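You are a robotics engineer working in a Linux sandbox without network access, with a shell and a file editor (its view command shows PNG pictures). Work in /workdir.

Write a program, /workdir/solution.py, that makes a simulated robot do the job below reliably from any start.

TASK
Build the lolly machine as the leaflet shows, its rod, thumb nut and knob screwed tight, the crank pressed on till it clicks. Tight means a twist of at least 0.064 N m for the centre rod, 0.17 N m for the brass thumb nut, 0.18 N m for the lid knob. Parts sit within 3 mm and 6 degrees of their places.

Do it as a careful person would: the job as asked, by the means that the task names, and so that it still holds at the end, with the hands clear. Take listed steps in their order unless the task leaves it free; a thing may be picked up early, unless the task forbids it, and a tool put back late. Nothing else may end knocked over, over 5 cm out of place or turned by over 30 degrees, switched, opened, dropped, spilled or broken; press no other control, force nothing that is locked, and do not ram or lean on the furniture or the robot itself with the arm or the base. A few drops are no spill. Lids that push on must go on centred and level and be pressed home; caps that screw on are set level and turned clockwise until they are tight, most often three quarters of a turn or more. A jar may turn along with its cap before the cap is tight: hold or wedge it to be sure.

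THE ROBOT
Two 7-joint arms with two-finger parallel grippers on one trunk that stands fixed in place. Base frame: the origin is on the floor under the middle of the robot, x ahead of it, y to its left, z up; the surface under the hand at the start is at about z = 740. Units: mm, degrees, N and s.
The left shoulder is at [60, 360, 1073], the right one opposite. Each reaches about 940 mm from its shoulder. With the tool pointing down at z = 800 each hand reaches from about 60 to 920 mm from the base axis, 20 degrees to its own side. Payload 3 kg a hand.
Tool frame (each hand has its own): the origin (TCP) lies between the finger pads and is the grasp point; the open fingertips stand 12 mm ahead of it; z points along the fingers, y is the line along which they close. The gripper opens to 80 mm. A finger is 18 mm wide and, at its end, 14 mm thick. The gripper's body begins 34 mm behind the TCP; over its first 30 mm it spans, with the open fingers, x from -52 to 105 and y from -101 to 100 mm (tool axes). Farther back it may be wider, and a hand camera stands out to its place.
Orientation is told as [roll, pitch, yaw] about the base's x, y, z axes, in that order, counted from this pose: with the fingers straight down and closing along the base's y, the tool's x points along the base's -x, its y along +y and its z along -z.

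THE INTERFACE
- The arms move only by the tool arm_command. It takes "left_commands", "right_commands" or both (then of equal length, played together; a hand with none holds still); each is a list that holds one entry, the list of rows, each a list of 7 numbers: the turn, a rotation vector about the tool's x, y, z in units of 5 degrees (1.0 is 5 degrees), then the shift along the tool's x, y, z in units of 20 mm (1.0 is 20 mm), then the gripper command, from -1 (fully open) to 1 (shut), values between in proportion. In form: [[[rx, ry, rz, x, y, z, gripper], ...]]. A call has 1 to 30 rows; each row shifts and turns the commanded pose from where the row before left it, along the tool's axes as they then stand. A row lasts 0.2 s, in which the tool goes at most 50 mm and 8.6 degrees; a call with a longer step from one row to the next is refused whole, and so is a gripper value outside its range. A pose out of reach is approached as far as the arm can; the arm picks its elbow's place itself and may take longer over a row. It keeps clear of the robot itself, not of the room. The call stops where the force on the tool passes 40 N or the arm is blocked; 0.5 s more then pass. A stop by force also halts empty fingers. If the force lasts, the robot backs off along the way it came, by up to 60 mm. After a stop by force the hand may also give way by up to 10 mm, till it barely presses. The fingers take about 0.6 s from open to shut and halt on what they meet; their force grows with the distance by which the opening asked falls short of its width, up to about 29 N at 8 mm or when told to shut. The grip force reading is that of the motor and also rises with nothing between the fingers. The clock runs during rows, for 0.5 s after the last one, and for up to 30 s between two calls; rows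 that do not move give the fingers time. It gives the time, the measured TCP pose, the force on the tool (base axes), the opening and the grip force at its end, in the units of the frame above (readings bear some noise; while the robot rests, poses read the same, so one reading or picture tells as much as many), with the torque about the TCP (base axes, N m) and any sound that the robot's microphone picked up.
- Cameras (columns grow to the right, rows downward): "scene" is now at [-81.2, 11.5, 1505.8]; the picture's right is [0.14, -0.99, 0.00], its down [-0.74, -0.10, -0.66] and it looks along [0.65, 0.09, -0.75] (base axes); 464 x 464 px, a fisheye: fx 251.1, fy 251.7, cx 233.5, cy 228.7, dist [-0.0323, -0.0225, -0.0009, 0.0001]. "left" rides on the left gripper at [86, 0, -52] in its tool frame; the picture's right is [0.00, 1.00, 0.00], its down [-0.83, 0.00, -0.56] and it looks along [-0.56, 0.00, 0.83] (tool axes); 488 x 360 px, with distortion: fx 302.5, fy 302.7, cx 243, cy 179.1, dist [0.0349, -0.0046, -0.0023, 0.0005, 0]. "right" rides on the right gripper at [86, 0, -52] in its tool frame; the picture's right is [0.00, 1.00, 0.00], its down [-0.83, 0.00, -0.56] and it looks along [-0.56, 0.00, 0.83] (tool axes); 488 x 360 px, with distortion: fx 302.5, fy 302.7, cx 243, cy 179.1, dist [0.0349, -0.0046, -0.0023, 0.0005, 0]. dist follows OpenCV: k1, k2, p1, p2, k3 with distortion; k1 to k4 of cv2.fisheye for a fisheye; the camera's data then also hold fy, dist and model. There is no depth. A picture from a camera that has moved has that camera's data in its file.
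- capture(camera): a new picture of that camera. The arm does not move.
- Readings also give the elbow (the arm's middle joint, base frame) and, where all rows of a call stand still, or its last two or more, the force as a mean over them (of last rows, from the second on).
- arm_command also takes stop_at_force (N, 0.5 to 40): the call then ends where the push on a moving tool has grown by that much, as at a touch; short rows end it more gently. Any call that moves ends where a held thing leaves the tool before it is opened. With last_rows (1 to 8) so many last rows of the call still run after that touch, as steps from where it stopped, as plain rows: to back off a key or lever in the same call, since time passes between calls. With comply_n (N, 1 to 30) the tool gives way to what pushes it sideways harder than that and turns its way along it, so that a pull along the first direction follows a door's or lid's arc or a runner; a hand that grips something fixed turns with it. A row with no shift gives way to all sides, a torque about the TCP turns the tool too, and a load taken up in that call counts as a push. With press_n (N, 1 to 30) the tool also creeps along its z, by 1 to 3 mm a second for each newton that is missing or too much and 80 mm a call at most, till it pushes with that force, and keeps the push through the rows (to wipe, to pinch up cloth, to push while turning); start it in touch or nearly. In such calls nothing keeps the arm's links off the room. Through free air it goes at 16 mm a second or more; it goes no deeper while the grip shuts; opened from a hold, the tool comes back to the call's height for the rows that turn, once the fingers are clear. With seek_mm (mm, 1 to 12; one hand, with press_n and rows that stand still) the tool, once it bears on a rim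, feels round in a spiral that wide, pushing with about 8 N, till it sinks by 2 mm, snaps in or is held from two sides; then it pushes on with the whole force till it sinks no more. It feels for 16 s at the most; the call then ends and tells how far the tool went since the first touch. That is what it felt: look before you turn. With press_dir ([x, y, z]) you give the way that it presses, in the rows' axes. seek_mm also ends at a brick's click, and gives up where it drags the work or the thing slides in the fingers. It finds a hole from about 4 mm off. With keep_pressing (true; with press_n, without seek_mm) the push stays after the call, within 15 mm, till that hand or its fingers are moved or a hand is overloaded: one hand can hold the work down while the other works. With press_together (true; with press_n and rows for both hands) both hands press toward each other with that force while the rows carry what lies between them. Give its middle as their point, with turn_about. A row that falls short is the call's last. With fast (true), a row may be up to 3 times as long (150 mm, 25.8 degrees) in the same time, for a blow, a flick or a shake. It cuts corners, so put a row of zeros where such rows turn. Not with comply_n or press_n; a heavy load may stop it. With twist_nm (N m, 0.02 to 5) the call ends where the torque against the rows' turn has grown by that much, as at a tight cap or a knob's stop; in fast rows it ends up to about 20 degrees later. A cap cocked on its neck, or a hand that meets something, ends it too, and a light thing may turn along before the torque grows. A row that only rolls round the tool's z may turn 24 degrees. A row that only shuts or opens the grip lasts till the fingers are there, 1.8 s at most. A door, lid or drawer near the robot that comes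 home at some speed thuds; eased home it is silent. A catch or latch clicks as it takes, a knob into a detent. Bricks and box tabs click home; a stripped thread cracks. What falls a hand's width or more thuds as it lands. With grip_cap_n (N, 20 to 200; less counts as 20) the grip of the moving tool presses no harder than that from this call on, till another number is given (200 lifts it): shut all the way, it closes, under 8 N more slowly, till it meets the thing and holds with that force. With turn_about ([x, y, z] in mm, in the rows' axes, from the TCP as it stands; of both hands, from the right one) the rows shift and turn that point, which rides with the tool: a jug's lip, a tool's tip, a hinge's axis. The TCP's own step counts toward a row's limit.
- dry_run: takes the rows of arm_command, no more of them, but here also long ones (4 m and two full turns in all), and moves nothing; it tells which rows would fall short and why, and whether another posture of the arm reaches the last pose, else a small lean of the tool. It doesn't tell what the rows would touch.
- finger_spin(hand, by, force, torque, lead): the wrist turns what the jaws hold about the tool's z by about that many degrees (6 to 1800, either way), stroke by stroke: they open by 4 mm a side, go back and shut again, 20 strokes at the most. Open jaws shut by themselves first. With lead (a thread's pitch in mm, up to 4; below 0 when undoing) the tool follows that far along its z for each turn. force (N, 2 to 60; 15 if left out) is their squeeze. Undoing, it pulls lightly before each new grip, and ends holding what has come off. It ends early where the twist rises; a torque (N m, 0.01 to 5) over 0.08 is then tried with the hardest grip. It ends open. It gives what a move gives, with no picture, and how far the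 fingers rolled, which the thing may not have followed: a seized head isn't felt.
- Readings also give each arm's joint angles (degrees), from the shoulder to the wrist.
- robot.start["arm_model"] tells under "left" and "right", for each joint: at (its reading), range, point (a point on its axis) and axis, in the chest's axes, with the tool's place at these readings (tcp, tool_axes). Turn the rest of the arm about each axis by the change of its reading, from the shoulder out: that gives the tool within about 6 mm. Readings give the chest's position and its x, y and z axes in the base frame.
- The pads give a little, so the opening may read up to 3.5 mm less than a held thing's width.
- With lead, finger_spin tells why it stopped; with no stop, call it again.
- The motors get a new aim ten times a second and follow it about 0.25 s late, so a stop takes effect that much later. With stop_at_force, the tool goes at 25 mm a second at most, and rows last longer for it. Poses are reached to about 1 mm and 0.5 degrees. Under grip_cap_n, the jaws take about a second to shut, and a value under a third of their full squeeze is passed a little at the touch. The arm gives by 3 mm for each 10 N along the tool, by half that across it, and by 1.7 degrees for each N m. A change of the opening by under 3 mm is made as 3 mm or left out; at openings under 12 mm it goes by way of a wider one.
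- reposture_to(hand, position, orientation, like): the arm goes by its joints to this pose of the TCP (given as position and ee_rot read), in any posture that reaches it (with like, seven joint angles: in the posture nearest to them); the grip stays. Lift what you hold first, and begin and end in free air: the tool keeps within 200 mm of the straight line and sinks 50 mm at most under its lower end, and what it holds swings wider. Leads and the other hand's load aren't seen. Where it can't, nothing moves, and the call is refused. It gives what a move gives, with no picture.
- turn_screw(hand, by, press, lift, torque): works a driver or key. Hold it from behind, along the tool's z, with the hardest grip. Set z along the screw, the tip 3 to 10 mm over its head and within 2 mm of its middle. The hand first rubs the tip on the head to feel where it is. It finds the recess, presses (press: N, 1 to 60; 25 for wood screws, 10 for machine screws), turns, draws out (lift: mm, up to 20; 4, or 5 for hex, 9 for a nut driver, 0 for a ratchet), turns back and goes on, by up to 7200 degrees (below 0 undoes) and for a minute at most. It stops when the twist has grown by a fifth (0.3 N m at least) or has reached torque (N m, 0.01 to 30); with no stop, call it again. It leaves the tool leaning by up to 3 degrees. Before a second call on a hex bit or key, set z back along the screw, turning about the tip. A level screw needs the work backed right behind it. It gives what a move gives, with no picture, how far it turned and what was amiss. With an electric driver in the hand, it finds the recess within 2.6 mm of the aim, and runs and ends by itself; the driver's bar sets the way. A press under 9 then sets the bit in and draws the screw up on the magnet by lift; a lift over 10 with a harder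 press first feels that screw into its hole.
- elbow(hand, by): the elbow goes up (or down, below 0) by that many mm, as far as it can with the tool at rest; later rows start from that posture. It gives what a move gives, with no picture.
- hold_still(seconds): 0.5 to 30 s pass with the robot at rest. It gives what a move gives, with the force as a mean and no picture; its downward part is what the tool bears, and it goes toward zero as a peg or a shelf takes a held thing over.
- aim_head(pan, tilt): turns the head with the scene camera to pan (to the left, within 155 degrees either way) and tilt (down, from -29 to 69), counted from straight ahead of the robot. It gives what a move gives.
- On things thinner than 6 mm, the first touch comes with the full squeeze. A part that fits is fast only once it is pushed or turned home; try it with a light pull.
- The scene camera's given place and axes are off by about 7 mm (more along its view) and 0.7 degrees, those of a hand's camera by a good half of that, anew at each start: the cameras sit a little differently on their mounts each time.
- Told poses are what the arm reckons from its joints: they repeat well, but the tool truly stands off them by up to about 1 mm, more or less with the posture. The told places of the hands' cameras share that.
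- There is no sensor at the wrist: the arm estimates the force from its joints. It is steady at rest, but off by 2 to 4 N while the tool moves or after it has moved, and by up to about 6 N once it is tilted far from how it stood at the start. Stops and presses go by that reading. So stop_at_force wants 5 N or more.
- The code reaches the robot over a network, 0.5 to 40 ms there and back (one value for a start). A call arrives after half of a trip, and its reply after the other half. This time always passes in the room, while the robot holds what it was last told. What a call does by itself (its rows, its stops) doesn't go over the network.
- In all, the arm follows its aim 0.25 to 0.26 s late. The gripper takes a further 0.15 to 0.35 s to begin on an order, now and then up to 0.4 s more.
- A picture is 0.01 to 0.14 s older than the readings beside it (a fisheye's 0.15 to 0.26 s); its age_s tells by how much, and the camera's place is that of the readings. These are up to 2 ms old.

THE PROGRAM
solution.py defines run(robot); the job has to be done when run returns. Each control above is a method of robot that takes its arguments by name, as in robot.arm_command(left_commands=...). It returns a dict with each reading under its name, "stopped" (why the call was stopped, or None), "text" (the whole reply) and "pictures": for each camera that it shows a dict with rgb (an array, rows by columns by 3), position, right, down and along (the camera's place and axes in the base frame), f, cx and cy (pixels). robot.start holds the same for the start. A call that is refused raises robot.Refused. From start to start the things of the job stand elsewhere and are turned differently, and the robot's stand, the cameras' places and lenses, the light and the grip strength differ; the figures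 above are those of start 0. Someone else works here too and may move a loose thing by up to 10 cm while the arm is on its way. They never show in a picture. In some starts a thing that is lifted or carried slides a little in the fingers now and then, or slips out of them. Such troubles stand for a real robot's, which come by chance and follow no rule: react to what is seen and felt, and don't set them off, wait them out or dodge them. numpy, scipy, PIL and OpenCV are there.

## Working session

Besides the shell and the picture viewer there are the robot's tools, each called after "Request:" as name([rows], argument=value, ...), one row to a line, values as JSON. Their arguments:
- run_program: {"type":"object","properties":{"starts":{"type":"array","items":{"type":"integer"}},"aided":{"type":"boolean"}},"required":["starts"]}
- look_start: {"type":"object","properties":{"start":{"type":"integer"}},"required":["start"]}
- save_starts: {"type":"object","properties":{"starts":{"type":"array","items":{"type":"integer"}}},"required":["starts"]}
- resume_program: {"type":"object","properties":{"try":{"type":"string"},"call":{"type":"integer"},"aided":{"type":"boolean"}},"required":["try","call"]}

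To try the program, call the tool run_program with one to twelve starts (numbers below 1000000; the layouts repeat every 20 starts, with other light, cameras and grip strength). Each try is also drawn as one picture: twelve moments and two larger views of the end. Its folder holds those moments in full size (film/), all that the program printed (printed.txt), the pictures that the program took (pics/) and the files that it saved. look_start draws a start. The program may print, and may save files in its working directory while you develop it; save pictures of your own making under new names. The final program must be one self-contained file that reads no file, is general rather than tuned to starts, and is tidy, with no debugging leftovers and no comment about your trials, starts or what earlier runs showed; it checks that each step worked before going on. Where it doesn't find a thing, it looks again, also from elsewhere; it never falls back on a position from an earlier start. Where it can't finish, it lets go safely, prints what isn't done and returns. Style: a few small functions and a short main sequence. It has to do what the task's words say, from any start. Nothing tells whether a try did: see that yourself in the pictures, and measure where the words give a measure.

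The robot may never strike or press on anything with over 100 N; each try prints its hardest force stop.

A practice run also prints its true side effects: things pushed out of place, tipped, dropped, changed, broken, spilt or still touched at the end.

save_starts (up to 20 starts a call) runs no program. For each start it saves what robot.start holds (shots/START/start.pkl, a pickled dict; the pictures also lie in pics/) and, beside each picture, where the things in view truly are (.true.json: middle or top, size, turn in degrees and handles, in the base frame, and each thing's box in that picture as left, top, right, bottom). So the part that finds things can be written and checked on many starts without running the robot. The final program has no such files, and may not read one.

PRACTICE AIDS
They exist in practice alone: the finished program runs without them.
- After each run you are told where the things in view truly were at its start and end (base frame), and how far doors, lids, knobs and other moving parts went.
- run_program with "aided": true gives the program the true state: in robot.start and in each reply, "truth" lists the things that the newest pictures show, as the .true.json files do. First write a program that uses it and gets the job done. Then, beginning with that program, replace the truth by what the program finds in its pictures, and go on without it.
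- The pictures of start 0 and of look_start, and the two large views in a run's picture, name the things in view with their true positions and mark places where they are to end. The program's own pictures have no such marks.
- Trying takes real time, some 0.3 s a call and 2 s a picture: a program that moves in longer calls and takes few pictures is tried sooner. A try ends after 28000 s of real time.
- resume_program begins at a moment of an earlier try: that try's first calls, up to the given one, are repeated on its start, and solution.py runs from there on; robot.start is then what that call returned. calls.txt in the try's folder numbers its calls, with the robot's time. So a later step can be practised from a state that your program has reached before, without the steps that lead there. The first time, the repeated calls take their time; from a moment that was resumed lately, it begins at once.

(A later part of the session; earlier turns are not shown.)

View /workdir/tmp/m.png

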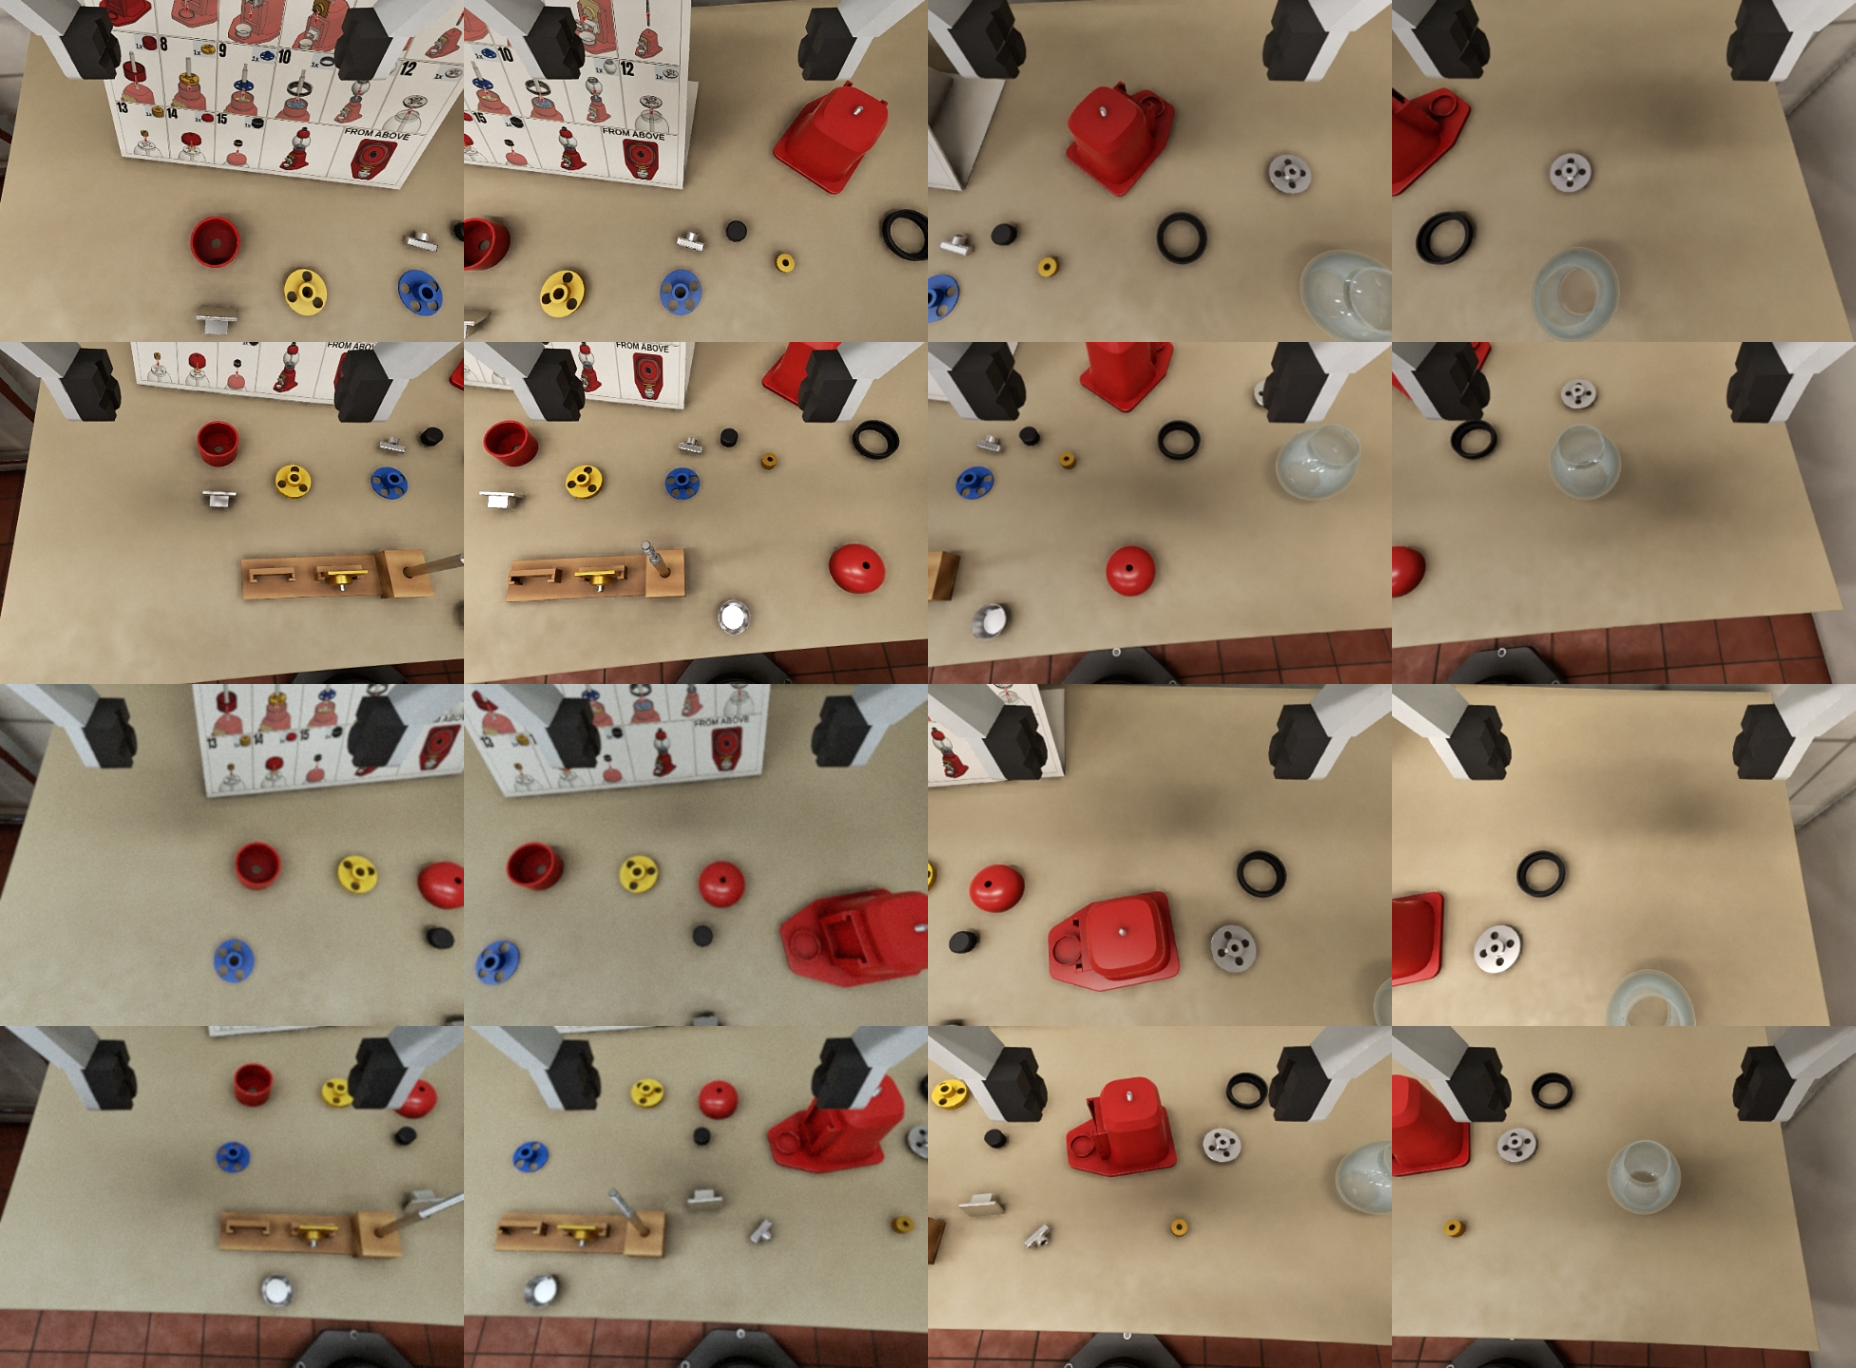

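```bash
cd /workdir && ls && wc -l src/* dev/*
```

```text
__pycache__
ba0.py
build.sh
dev
dimfit.py
geo.py
layouts.py
lg
meas.py
mk.py
off.py
pics
runs
shots
show.py
solution.py
src
start0
tmp
tools.py
   92 src/a_head.py
  104 src/b_shape.py
   93 src/c_parts.py
  126 src/d_view.py
   70 src/e_arm.py
   99 src/f_hand.py
   72 src/g_bench.py
  123 src/h_skills.py
   49 src/i_find.py
   49 dev/base0.py
   27 dev/common.py
   18 dev/e1.py
   31 dev/e2.py
   27 dev/e3.py
   29 dev/e4.py
   36 dev/e5.py
   16 dev/e6.py
    7 dev/e7.py
   12 dev/e8.py
    7 dev/e9.py
   55 dev/h.py
 1142 total
```

```bash
cd /workdir && cat src/a_head.py src/b_shape.py src/c_parts.py
```

```text
"""Builds the lolly machine with two arms.

Poses are 4x4 matrices in the base frame, in mm. Parts are found by colour, then measured by fitting the
edges of their models to hand-camera pictures: on the table before each grip, in the fingers before each
insertion, and in the machine afterwards.
"""
import collections
import copy
import itertools

import cv2
import numpy as np
from scipy.spatial.transform import Rotation, Slerp

TABLE = 740.0
UP = np.array([0.0, 0.0, 1.0])
DOWN = np.diag([-1.0, 1.0, -1.0, 1.0])


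# ---------------------------------------------------------------- poses

def unit(v):
    return v / np.maximum(np.linalg.norm(v, axis=-1, keepdims=True), 1e-9)


def shift(x=0.0, y=0.0, z=0.0):
    pose = np.eye(4)
    pose[:3, 3] = x, y, z
    return pose


def turn(x=0.0, y=0.0, z=0.0):
    """The turn by a rotation vector in degrees."""
    pose = np.eye(4)
    pose[:3, :3] = cv2.Rodrigues(np.radians([x, y, z]))[0]
    return pose


def nudge(six):
    return shift(*six[:3]) @ turn(*six[3:])


def as_six(pose):
    return np.r_[pose[:3, 3], Rotation.from_matrix(pose[:3, :3]).as_rotvec(degrees=True)]


def inv(pose):
    return np.linalg.inv(pose)


def carry(pose, points):
    return np.asarray(points, float) @ pose[:3, :3].T + pose[:3, 3]


def yaw_of(pose):
    return np.degrees(np.arctan2(pose[1, 0], pose[0, 0]))


def wrap(angle):
    return (angle + 180) % 360 - 180


def on_table(x, y, yaw=0.0):
    return shift(x, y, TABLE) @ turn(z=yaw)


def tool(x=0.0, y=0.0, z=0.0, yaw=0.0, tilt=0.0):
    """A tool pose. At yaw 0 the camera is on the -x side; a positive tilt brings it up over the fingers."""
    return shift(x, y, z) @ turn(z=yaw) @ turn(y=tilt) @ DOWN


def between(poses, marks, wanted):
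    """Interpolates poses that stand at rising marks."""
    poses = np.array(poses)
    result = np.tile(np.eye(4), (len(wanted), 1, 1))
    result[:, :3, :3] = Slerp(marks, Rotation.from_matrix(poses[:, :3, :3]))(np.minimum(wanted, marks[-1])).as_matrix()
    result[:, :3, 3] = np.transpose([np.interp(wanted, marks, column) for column in poses[:, :3, 3].T])
    return result


def grid(*steps):
    """All nudges made of the given lists of three shifts and three turns."""
    six = np.array(list(itertools.product(*steps, *[[0.0]] * (6 - len(steps)))))
    poses = np.tile(np.eye(4), (len(six), 1, 1))
    poses[:, :3, 3], poses[:, :3, :3] = six[:, :3], Rotation.from_rotvec(six[:, 3:], degrees=True).as_matrix()
    return poses


def span(half, step):
    return np.arange(-half, half + step / 2, step)


# ---------------------------------------------------------------- solid models

def lathe(*profile, sides=36):
    """A solid of revolution, as rings of vertices; the (radius, height) profile runs counter-clockwise."""
    angles = (np.arange(sides) + 0.5) * 2 * np.pi / sides
    return np.array([np.c_[r * np.cos(angles), r * np.sin(angles), np.full(sides, z)] for r, z in profile])


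def loft(*levels):
    """A solid through (outline, height) levels, from the bottom up; outlines run counter-clockwise."""
    rings = [np.c_[outline, np.full(len(outline), z)] for outline, z in levels]
    bottom, top = (np.broadcast_to(0.8 * ring[0] + 0.2 * ring.mean(0), ring.shape) for ring in (rings[0], rings[-1]))
    return np.array([bottom, *rings, top])


def rectangle(x0, x1, y0, y1):
    return np.array([(x0, y0), (x1, y0), (x1, y1), (x0, y1)], float)


def box(x0, x1, y0, y1, z0, z1):
    return loft((rectangle(x0, x1, y0, y1), z0), (rectangle(x0, x1, y0, y1), z1))


def squircle(half, power=4.0, sides=40):
    angles = (np.arange(sides) + 0.5) * 2 * np.pi / sides
    rays = np.c_[np.cos(angles), np.sin(angles)]
    return half * rays / (np.abs(rays) ** power).sum(1, keepdims=True) ** (1 / power)


def mirrored(solid):
    return [solid, solid[:, ::-1] * (-1, 1, 1)]


class Shape:
    """A union of solids: its triangles, and points along its edges with the normals of both faces."""

    def __init__(self, *solids, rounding=0.0, spacing=2.0):
        edges, triangles = [], []
        for rings in solids:
            following = np.roll(rings, -1, 1)
            a, b, c, d = rings[:-1], following[:-1], following[1:], rings[1:]
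            normal = unit(np.cross(c - a, d - b))
            first = 0 if np.allclose(rings[0], rings[-1]) else 1
            edges += [np.stack([a, b, normal, np.roll(normal, 1, 0)], -2)[first:].reshape(-1, 4, 3),
                      np.stack([a, d, normal, np.roll(normal, 1, 1)], -2).reshape(-1, 4, 3)]
            triangles += [np.stack(corners, -2).reshape(-1, 3, 3) for corners in ((a, b, c), (a, c, d))]
        rounding = np.repeat(np.repeat(np.broadcast_to(rounding, len(solids)), 2), [len(group) for group in edges])
        edges, triangles = np.concatenate(edges), np.concatenate(triangles)
        area = np.linalg.norm(np.cross(triangles[:, 1] - triangles[:, 0], triangles[:, 2] - triangles[:, 0]), axis=1)
        self.triangles = triangles[area > 1e-6]
        length = np.linalg.norm(edges[:, 1] - edges[:, 0], axis=1)
        flat = (edges[:, 2] * edges[:, 3]).sum(1)
        count = np.where((length > 1e-6) & (flat < 0.9999), np.maximum(np.round(length / spacing), 1), 0).astype(int)
        which = np.repeat(np.arange(len(edges)), count)
        along = (np.arange(len(which)) - np.repeat(np.cumsum(count) - count, count) + 0.5) / count[which]
        run = edges[which, 1] - edges[which, 0]
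        self.points, self.tangents = edges[which, 0] + run * along[:, None], unit(run)
        self.normals, self.sharp, self.rounding = edges[which, 2:], flat[which] < 0.88, rounding[which, None]
        self.corners = self.normals.sum(1) / np.maximum(1 + flat[which, None], 0.5)
        self.middle = (self.points.min(0) + self.points.max(0)) / 2
        self.radius = np.linalg.norm(self.points - self.middle, axis=1).max()

    def outline(self, pose):
        """The creases and contours that face the origin: their points, tangents, and points just off them."""
        sight = unit(inv(pose)[:3, 3] - self.points)
        facing = np.einsum('nij,nj->ni', self.normals, sight) > 0.02
        contour = facing[:, 0] != facing[:, 1]
        seen = contour | (facing[:, 0] & self.sharp)
        points, tangents, corners = self.points[seen], self.tangents[seen], self.corners[seen]
        aside = unit(np.cross(sight[seen], tangents))
        jut = (corners * aside).sum(1, keepdims=True) * contour[seen, None]
        return points - self.rounding[seen] * (jut - np.sign(jut)) * aside, tangents, points + 0.2 * corners


def hidden(points, blockers):
    """Which points lie behind one of the (shape, pose) blockers, seen from the origin."""
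    result, directions = np.zeros(len(points), bool), unit(points)
    for shape, pose in blockers:
        near = ~result & (np.linalg.norm(np.cross(directions, carry(pose, shape.middle)), axis=1) < shape.radius + 1)
        if near.any():
            a, b, c = np.moveaxis(carry(pose, shape.triangles), 1, 0).astype(np.float32)
            normal = np.cross(b - a, c - a)
            depth = (normal * a).sum(1)
            a, b, c, normal, depth = (v[depth < 0] for v in (a, b, c, normal, depth))
            rays = points[near].astype(np.float32)
            covered = rays @ normal.T < depth
            for p, q in ((a, b), (b, c), (c, a)):
                covered &= rays @ np.cross(p, q).T <= 0
            result[near] = covered.any(1)
    return result


class Wire:
    """Straight edges that hide nothing and show from any side."""
    middle, radius = np.zeros(3), -1.0

    def __init__(self, *lines):
        self.points = np.concatenate([np.linspace(a, b, 12) for a, b in lines])
        self.tangents = np.repeat(unit(np.diff(lines, axis=1))[:, 0], 12, 0)

    def outline(self, _pose):
        return self.points, self.tangents, self.points


# ---------------------------------------------------------------- the kit
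# Each part has its own frame as it sits in the machine: z up from its underside, the front toward -y.

def ring(*profile):
    return lathe(*profile, profile[0])


def forward(solid, height=0.0):
    """Lays a solid of revolution so that its axis points to the front."""
    return carry(shift(z=height) @ turn(x=90), solid)


def body_solids():
    half = [(23, -111), (28, -109), (32.3, -105), (57.3, -50.5), (57.3, 47.5), (54.3, 54.5), (47.3, 57.5)]
    foot = np.array(half + [(-x, y) for x, y in half[::-1]])
    rail = np.array([(29.8, -59.2), (29.8, -50.5), (25.8, -50.5), (25.8, -56.3), (21, -56.3), (21, -59.2)])
    return [loft((foot, 0), (foot, 7.7)),
            loft((squircle(51), 7.7), (squircle(43.2), 24.5), (squircle(39.8), 93), (squircle(33), 105)),
            box(-29.8, 29.8, -50.5, -38, 7.7, 81.8), box(-29.8, 29.8, -59.2, -50.5, 7.7, 26.5),
            *mirrored(loft((rail, 26.5), (rail, 81.8))),
            carry(shift(y=-86.3), ring((17.3, 7.7), (19.8, 7.7), (19.8, 13.4), (17.3, 13.4))),
            lathe((2.9, 105), (2.9, 116.4), (0, 116.4), sides=16)]


def globe_profile():
    angles = np.linspace(-1, 1, 13) * np.arccos(0.6)
    return [(30, 0), *zip(50 * np.cos(angles), 50 + 50 * np.sin(angles)), (30, 100), (27.1, 100), (27.1, 91)]


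SHAPES = {
    'body': Shape(*body_solids()),
    'dish': Shape(lathe((0, 0), (16, 0), (16.5, 8.8), (21, 17.6), (19.8, 17.6), (15.3, 8.8), (14.7, 1.9), (0, 1.9))),
    'chute': Shape(box(-25, 25, -2.3, 2.3, 0, 28), box(-13.9, 13.9, -19.5, -2.3, 22, 24),
                   *mirrored(box(11, 13.9, -19.5, -2.3, 5.6, 22)), rounding=0.5),
    'coin': Shape(box(-25, 25, -2.5, 2.5, 0, 46),
                  forward(lathe((13.1, 2.5), (13.1, 14.5), (3.6, 14.5), (3.6, 22), (0, 22)), 19), rounding=1.2),
    'crank': Shape(box(-19.8, 19.8, -22, -10.4, -4.9, 4.9),
                   forward(lathe((3.6, 10), (3.6, 0), (7.8, 0), (7.8, 10), (0, 10))), rounding=(2.4, 0.4)),
    'rod': Shape(lathe((0, 0), (6, 0), (6, 126), (3.7, 126), (3.7, 184), (0, 184), sides=20)),
    'bowl': Shape(ring((6.6, 0), (32.4, 0), (32.4, 32.5), (29, 32.5), (29, 4), (6.6, 4))),
    'rotor': Shape(ring((6.6, 0), (27.4, 0), (27.4, 10), (10.9, 10), (10.9, 20), (6.6, 20))),
    'guard': Shape(ring((6.6, 0), (27.4, 0), (27.4, 2.6), (10.9, 2.6), (10.9, 16.8), (6.6, 16.8))),
    'seat': Shape(ring((25.3, 0), (28.5, 0), (28.5, 5.5), (34, 5.5), (34, 15.5), (30.7, 15.5), (30.7, 9.2), (25.3, 9.2))),
    'globe': Shape(lathe(*globe_profile())),
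    'plate': Shape(ring((4.8, 0), (25.5, 0), (25.5, 6.2), (29.9, 6.2), (29.9, 8.9), (10.9, 8.9), (10.9, 16.9), (4.8, 16.9))),
    'nut': Shape(ring((4.2, 0), (11.7, 0), (11.7, 14.2), (4.2, 14.2))),
    'lid': Shape(ring((4.8, 0), (34, 0), (34, 11), (33.2, 16.5), (31, 21.3), (25, 26.2), (15, 30.1), (4.8, 32.2))),
    'knob': Shape(lathe((0, 0), (9.6, 0), (9.6, 6), (13.9, 6), (13.9, 18.9), (11.8, 21), (0, 21))),
}
FINGER = Shape(box(-9.3, 9.6, -0.2, 15.5, -6.8, 10.5),
               loft((rectangle(-11.5, 11.5, 10, 29), -22), (rectangle(-9.5, 9.5, 7, 17), -6)), spacing=20)


def pad_edges(width):
    """The straight edges of both finger pads, in the tool frame."""
    lines = np.array([((9, 1.5, 9.4), (9, 8, 9.4)), ((9, 9.35, 8.4), (9, 9.43, -4.6)),
                      ((7.5, 7.97, -6.13), (-6, 7.97, -6.13)), ((-7.56, 1.5, -6.13), (-7.56, 7, -6.13))]) + (0, width / 2, 0)
    return Wire(*lines, *lines * (1, -1, 1))


SEATS = {'dish': shift(0, -86.3, 7.7), 'chute': shift(0, -53.4, 26.5), 'coin': shift(0, -53.4, 54.5),
         'crank': shift(0, -67.2, 72.8), 'rod': shift(z=105), 'bowl': shift(z=105), 'rotor': shift(z=109),
         'guard': shift(z=129), 'seat': shift(z=132.8), 'globe': shift(z=141.9), 'plate': shift(z=235.8),
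         'nut': shift(z=252.8), 'lid': shift(z=239.8), 'knob': shift(z=272)}
KEYED = ('body', 'chute', 'coin', 'crank')

# How a part is held to fit it: the width between the pads, the opening beforehand, and tool poses in its frame.
Grip = collections.namedtuple('Grip', 'width opening poses')
PAD = shift(z=-3)
GRIPS = {
    'body': Grip(6, 20, [tool(z=119, yaw=yaw) for yaw in range(0, 360, 30)]),
    'dish': Grip(42, 54, [tool(z=19, yaw=90, tilt=-22)]),
    'chute': Grip(50, 62, [tool(z=27, yaw=90, tilt=tilt) for tilt in (0, 14)]),
    'coin': Grip(5, 16, [tool(z=46.5)]),
    'crank': Grip(40, 52, [tool(y=-16.5, z=10.5, yaw=90)]),
    'rod': Grip(7.5, 24, [tool(z=166)]),
    'bowl': Grip(3.5, 14, [tool(0, y, 28, tilt=45) @ shift(z=-5) for y in (-30.2, 30.2)]),
    'rotor': Grip(22, 34, [tool(z=23.5, tilt=45) @ PAD]),
    'guard': Grip(22, 34, [tool(z=17, tilt=45) @ PAD]),
    'seat': Grip(3.5, 14, [tool(0, y, 22.5, tilt=45) @ PAD for y in (-32.2, 32.2)]),
    'globe': Grip(60, 74, [tool(z=102, tilt=tilt) @ PAD for tilt in (-40, 40)]),
    'plate': Grip(22, 34, [tool(z=22.5)]),
    'nut': Grip(23.5, 36, [tool(z=14.5)]),
    'lid': Grip(68, 80, [tool(z=15)]),
    'knob': Grip(28, 40, [tool(z=17)]),
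}

# The room that the larger things take, as boxes (x, y, half width, half depth, top) in their frames.
BOXES = {'body': [(0, -27, 58, 85, 14), (0, -8, 46, 53, 117)],
         'holder': [(0, 0, 120, 30, 35)],
         'leaflet': [(0, -72, 212, 26, 95), (0, -22, 212, 26, 180), (0, 50, 212, 50, 268)]}
```

```bash
cd /workdir && cat src/d_view.py src/e_arm.py
```

```text
# ---------------------------------------------------------------- pictures and edge fitting

class View:
    """A hand-camera picture with the camera's pose and the triangles that may hide things in it."""

    def __init__(self, picture, camera, blockers=()):
        self.rgb = picture['rgb']
        self.image = cv2.GaussianBlur(self.rgb.astype(np.float32), (0, 0), 0.6)
        self.focal = np.array([picture['f'], picture['fy']])
        self.centre = np.array([picture['cx'], picture['cy']])
        self.dist = np.array(picture['dist'], float)
        self.camera, self.blockers = camera, list(blockers)
        self.size = np.array(self.rgb.shape[1::-1])

    def seen_from(self, camera):
        """The same picture in another frame, with nothing in the way."""
        twin = copy.copy(self)
        twin.camera, twin.blockers = camera, []
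        return twin

    def lens(self, local):
        """Pixels of points that are given in the camera's frame."""
        x, y = np.moveaxis(np.clip(local[..., :2] / np.maximum(local[..., 2:], 1e-3), -1.5, 1.5), -1, 0)
        k1, k2, p1, p2, k3 = self.dist
        rr = x * x + y * y
        scale = 1 + rr * (k1 + rr * (k2 + rr * k3))
        return np.stack([x * scale + 2 * p1 * x * y + p2 * (rr + 2 * x * x),
                         y * scale + p1 * (rr + 2 * y * y) + 2 * p2 * x * y], -1) * self.focal + self.centre

    def project(self, points):
        return self.lens(carry(inv(self.camera), points))

    def inside(self, pixels, margin=3):
        return ((pixels > margin) & (pixels < self.size - 1 - margin)).all(-1)

    def sample(self, image, pixels):
        return cv2.remap(image, pixels.astype(np.float32), None, cv2.INTER_LINEAR, borderMode=cv2.BORDER_REPLICATE)

    def edge_points(self, shape, pose, blockers=()):
        """The visible edge points of a shape, with their pixels and normals; all poses are in the camera's frame."""
        points, tangents, lifted = shape.outline(pose)
        pixels = self.lens(carry(pose, points))
        seen = np.flatnonzero(self.inside(pixels))
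        seen = seen[~hidden(carry(pose, lifted[seen]), [(shape, pose), *blockers])]
        run = self.lens(carry(pose, points[seen] + 0.1 * tangents[seen])) - pixels[seen]
        return points[seen], pixels[seen], unit(run[:, ::-1] * (1, -1))

    def best_of(self, shape, pose, trials, blur=2.0):
        """The trial pose whose edges match best, of many that look much like `pose`; all in the base frame."""
        to_camera = inv(self.camera)
        points, _, normals = self.edge_points(shape, to_camera @ pose, [(s, to_camera @ p) for s, p in self.blockers])
        if len(points) < 10:
            return pose
        points, normals = (v[::len(points) // 150 + 1] for v in (points, normals))
        local = to_camera @ trials
        pixels = self.lens(np.einsum('nij,kj->nki', local[:, :3, :3], points) + local[:, None, :3, 3])
        step = np.linalg.norm(self.sample(self.image, pixels + blur * normals)
                              - self.sample(self.image, pixels - blur * normals), axis=2)
        return trials[(step / (step + 30) * self.inside(pixels, 0)).mean(1).argmax()]

    def contrast(self, pixels, normals, reach):
        """The strength of the picture's edges at half-pixel steps along each normal."""
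        steps = np.arange(-2 * reach - 2, 2 * reach + 3) / 2
        line = pixels[:, None] + steps[:, None] * normals[:, None]
        aside = (normals[:, ::-1] * (1, -1))[:, None]
        profile = sum(self.sample(self.image, line + k * aside) for k in (-1.2, 0, 1.2)) / 3
        return np.linalg.norm(profile[:, 2:] - profile[:, :-2], axis=2), steps[1:-1]

    def nearest_edges(self, pixels, normals, reach):
        """For each point the offset along its normal to the likeliest edge, and a weight from 0 to 1."""
        if not len(pixels):
            return np.zeros(0), np.zeros(0)
        strength, steps = self.contrast(pixels, normals, reach)
        before, here, after = strength[:, :-2], strength[:, 1:-1], strength[:, 2:]
        weight = np.where((here >= before) & (here > after), here ** 2 / (here ** 2 + 7.0 ** 2), 0)
        best = (weight * here ** 0.3 * np.exp(-(steps[1:-1] / reach) ** 2)).argmax(1)
        before, here, after, weight = (v[np.arange(len(best)), best] for v in (before, here, after, weight))
        fraction = np.clip((before - after) / np.minimum(2 * (before - 2 * here + after), -1e-6), -0.5, 0.5)
        return steps[1:-1][best] + fraction / 2, weight


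def adjust(scene, spread, reaches=(5, 3, 2, 2)):
    """Least-squares fit of model edges to pictures.

    scene(parameters) lists (view, shape, pose in the camera's frame); spread is each parameter's prior spread
    about 0. Returns the parameters and, for each entry, the share of its edge points that lie on an edge.
    """
    spread = np.asarray(spread, float)
    values = np.zeros(len(spread))
    for reach in reaches:
        entries = scene(values)
        poses = np.array([[pose for _, _, pose in scene(values + 0.01 * e)] for e in np.eye(len(values))])
        parts = []
        for k, (view, shape, pose) in enumerate(entries):
            blockers = [(s, inv(view.camera) @ p) for s, p in view.blockers]
            blockers += [(s, p) for v, s, p in entries if v is view and p is not pose]
            points, pixels, normals = view.edge_points(shape, pose, blockers)
            local = carry(pose, points)
            gain = np.stack([((view.lens(local + 0.01 * e) - pixels) * normals).sum(1) for e in np.eye(3)], 1)
            lever = gain[:, :, None] * np.c_[points, np.ones(len(points))][:, None]
            slopes = lever.reshape(-1, 12) @ (poses[:, k] - pose)[:, :3].reshape(-1, 12).T * 1e4
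            parts.append((*view.nearest_edges(pixels, normals, reach), slopes))
        offset, weight, slopes = map(np.concatenate, zip(*parts))
        step = np.zeros(len(values))
        for width in np.geomspace(reach / 2, reach / 4, 6):
            weighted = slopes.T * weight / (1 + ((slopes @ step - offset) / width) ** 2) ** 2
            step = np.linalg.solve(weighted @ slopes + np.diag(spread ** -2), weighted @ offset - values / spread ** 2)
        values = values + step
    return values, [(w * (abs(s @ step - o) < 0.8)).sum() / max(len(o), 15) for o, w, s in parts]


def fit(views, shape, pose, spread, reaches=(5, 3, 2, 2), about=None):
    """Refines a shape's pose; spread holds the freedom of three shifts and three turns in the frame `about`."""
    about = pose if about is None else about
    free = np.flatnonzero(spread)

    def moved(values):
        six = np.zeros(6)
        six[free] = values
        return about @ nudge(six) @ inv(about) @ pose

    values, shares = adjust(lambda v: [(view, shape, inv(view.camera) @ moved(v)) for view in views],
                            np.asarray(spread)[free], reaches)
    return moved(values), float(np.mean(shares))


# ---------------------------------------------------------------- arm geometry

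def hand_spheres(opening):
    """The gripper's bulk as (x, y, z, radius) in the tool frame."""
    y = opening / 2
    half = [(0, y + 7, 3, 10), (0, y + 15, -12, 11), (0, y + 19, -28, 12), (0, 16, -58, 23), (0, 48, -58, 23),
            (0, 80, -58, 23), (0, 25, -85, 32), (0, 72, -82, 31), (0, 62, -135, 34)]
    middle = [(-36, 0, -66, 25), (95, 0, -68, 21), (62, 0, -84, 18), (0, 0, -140, 48), (0, 0, -205, 55)]
    return np.array(half + [(a, -b, c, r) for a, b, c, r in half] + middle, float)


class Arm:
    """The kinematics of one arm; its methods take many postures or poses at once."""

    def __init__(self, side, start):
        model, chest = start['arm_model'][side], np.array(start['chest position'])
        self.at, self.range = np.array(model['at']), np.array(model['range'])
        self.pivots, self.axes = np.array(model['point']) + chest, unit(np.array(model['axis']))
        self.tool = shift(*(model['tcp'] + chest))
        self.tool[:3, :3] = np.transpose(model['tool_axes'])
        self.outward = np.sign(self.pivots[0, 1])

    def links(self, joints):
        """How each link has moved from the model's posture."""
        steps = np.tile(np.eye(4), (len(joints), 7, 1, 1))
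        turns = ((joints - self.at)[..., None] * self.axes).reshape(-1, 3)
        steps[..., :3, :3] = Rotation.from_rotvec(turns, degrees=True).as_matrix().reshape(-1, 7, 3, 3)
        steps[..., :3, 3] = self.pivots - np.einsum('nkij,kj->nki', steps[..., :3, :3], self.pivots)
        return np.stack(list(itertools.accumulate(np.moveaxis(steps, 1, 0), np.matmul)), 1)

    def postures(self, poses, near=None):
        """Joint angles for tool poses, elbow up or near a posture, and the degrees left to the joints' limits."""
        poses = np.array(poses)
        joints = np.zeros((len(poses), 7)) + ([0, 20, 0, 115, 0, 45, 0] if near is None else near)
        if near is None:
            wrist = poses[:, :3, 3] - 205 * poses[:, :3, 2] - self.pivots[0]
            bearing = np.degrees(np.arctan2(wrist[:, 1], wrist[:, 0]))
            yaw = np.degrees(np.arctan2(-poses[:, 0, 1], poses[:, 1, 1]))
            joints[:, 0], joints[:, 6] = -self.outward * bearing, self.outward * (yaw - bearing)
        for _ in range(14):
            links = self.links(joints)
            tool = links[:, -1] @ self.tool
            miss = np.c_[(poses - tool)[:, :3, 3] / 300,
                         Rotation.from_matrix(poses[:, :3, :3] @ tool[:, :3, :3].transpose(0, 2, 1)).as_rotvec()]
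            axes = np.einsum('nkij,kj->nki', links[..., :3, :3], self.axes)
            pivots = np.einsum('nkij,kj->nki', links[..., :3, :3], self.pivots) + links[..., :3, 3]
            slopes = np.concatenate([np.cross(axes, tool[:, None, :3, 3] - pivots) / 300, axes], -1)
            eased = slopes * np.array([1, 1, 0.15, 1, 1, 1, 1])[:, None]
            step = eased @ np.linalg.solve(slopes.transpose(0, 2, 1) @ eased + 0.002 * np.eye(6), miss[..., None])
            joints += np.degrees(step[..., 0]) / np.maximum(2 * abs(step).max(1), 1)
        if near is None:
            joints = self.range.mean(1) + wrap(joints - self.range.mean(1))
        slack = np.minimum(joints - self.range[:, 0], self.range[:, 1] - joints).min(1)
        return joints, np.where(abs(miss).max(1) < 0.005, np.minimum(slack, joints[:, 3] - 35), -99)

    def spheres(self, joints, opening, load=()):
        """The bulk of forearm, hand and load as (x, y, z, radius) in the base frame."""
        elbow, wrist, inward = self.pivots[3], self.pivots[5], -self.outward * self.axes[5]
        forearm = np.array([(*(wrist + along * (elbow - wrist) + aside * inward), radius) for along, aside, radius in
                            [(0, 0, 62), (0, 70, 58), (0.3, 55, 62), (0.6, 0, 100), (1, 0, 120)]])
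        links = self.links(joints)
        groups = [(links[:, -1] @ self.tool, np.array([*hand_spheres(opening), *load])), (links[:, 4], forearm)]
        return np.concatenate([moved_spheres(poses, local) for poses, local in groups], 1)


def moved_spheres(poses, spheres):
    centres = np.einsum('nij,kj->nki', poses[:, :3, :3], spheres[:, :3]) + poses[:, None, :3, 3]
    return np.concatenate([centres, np.broadcast_to(spheres[:, 3:], (*centres.shape[:2], 1))], -1)
```

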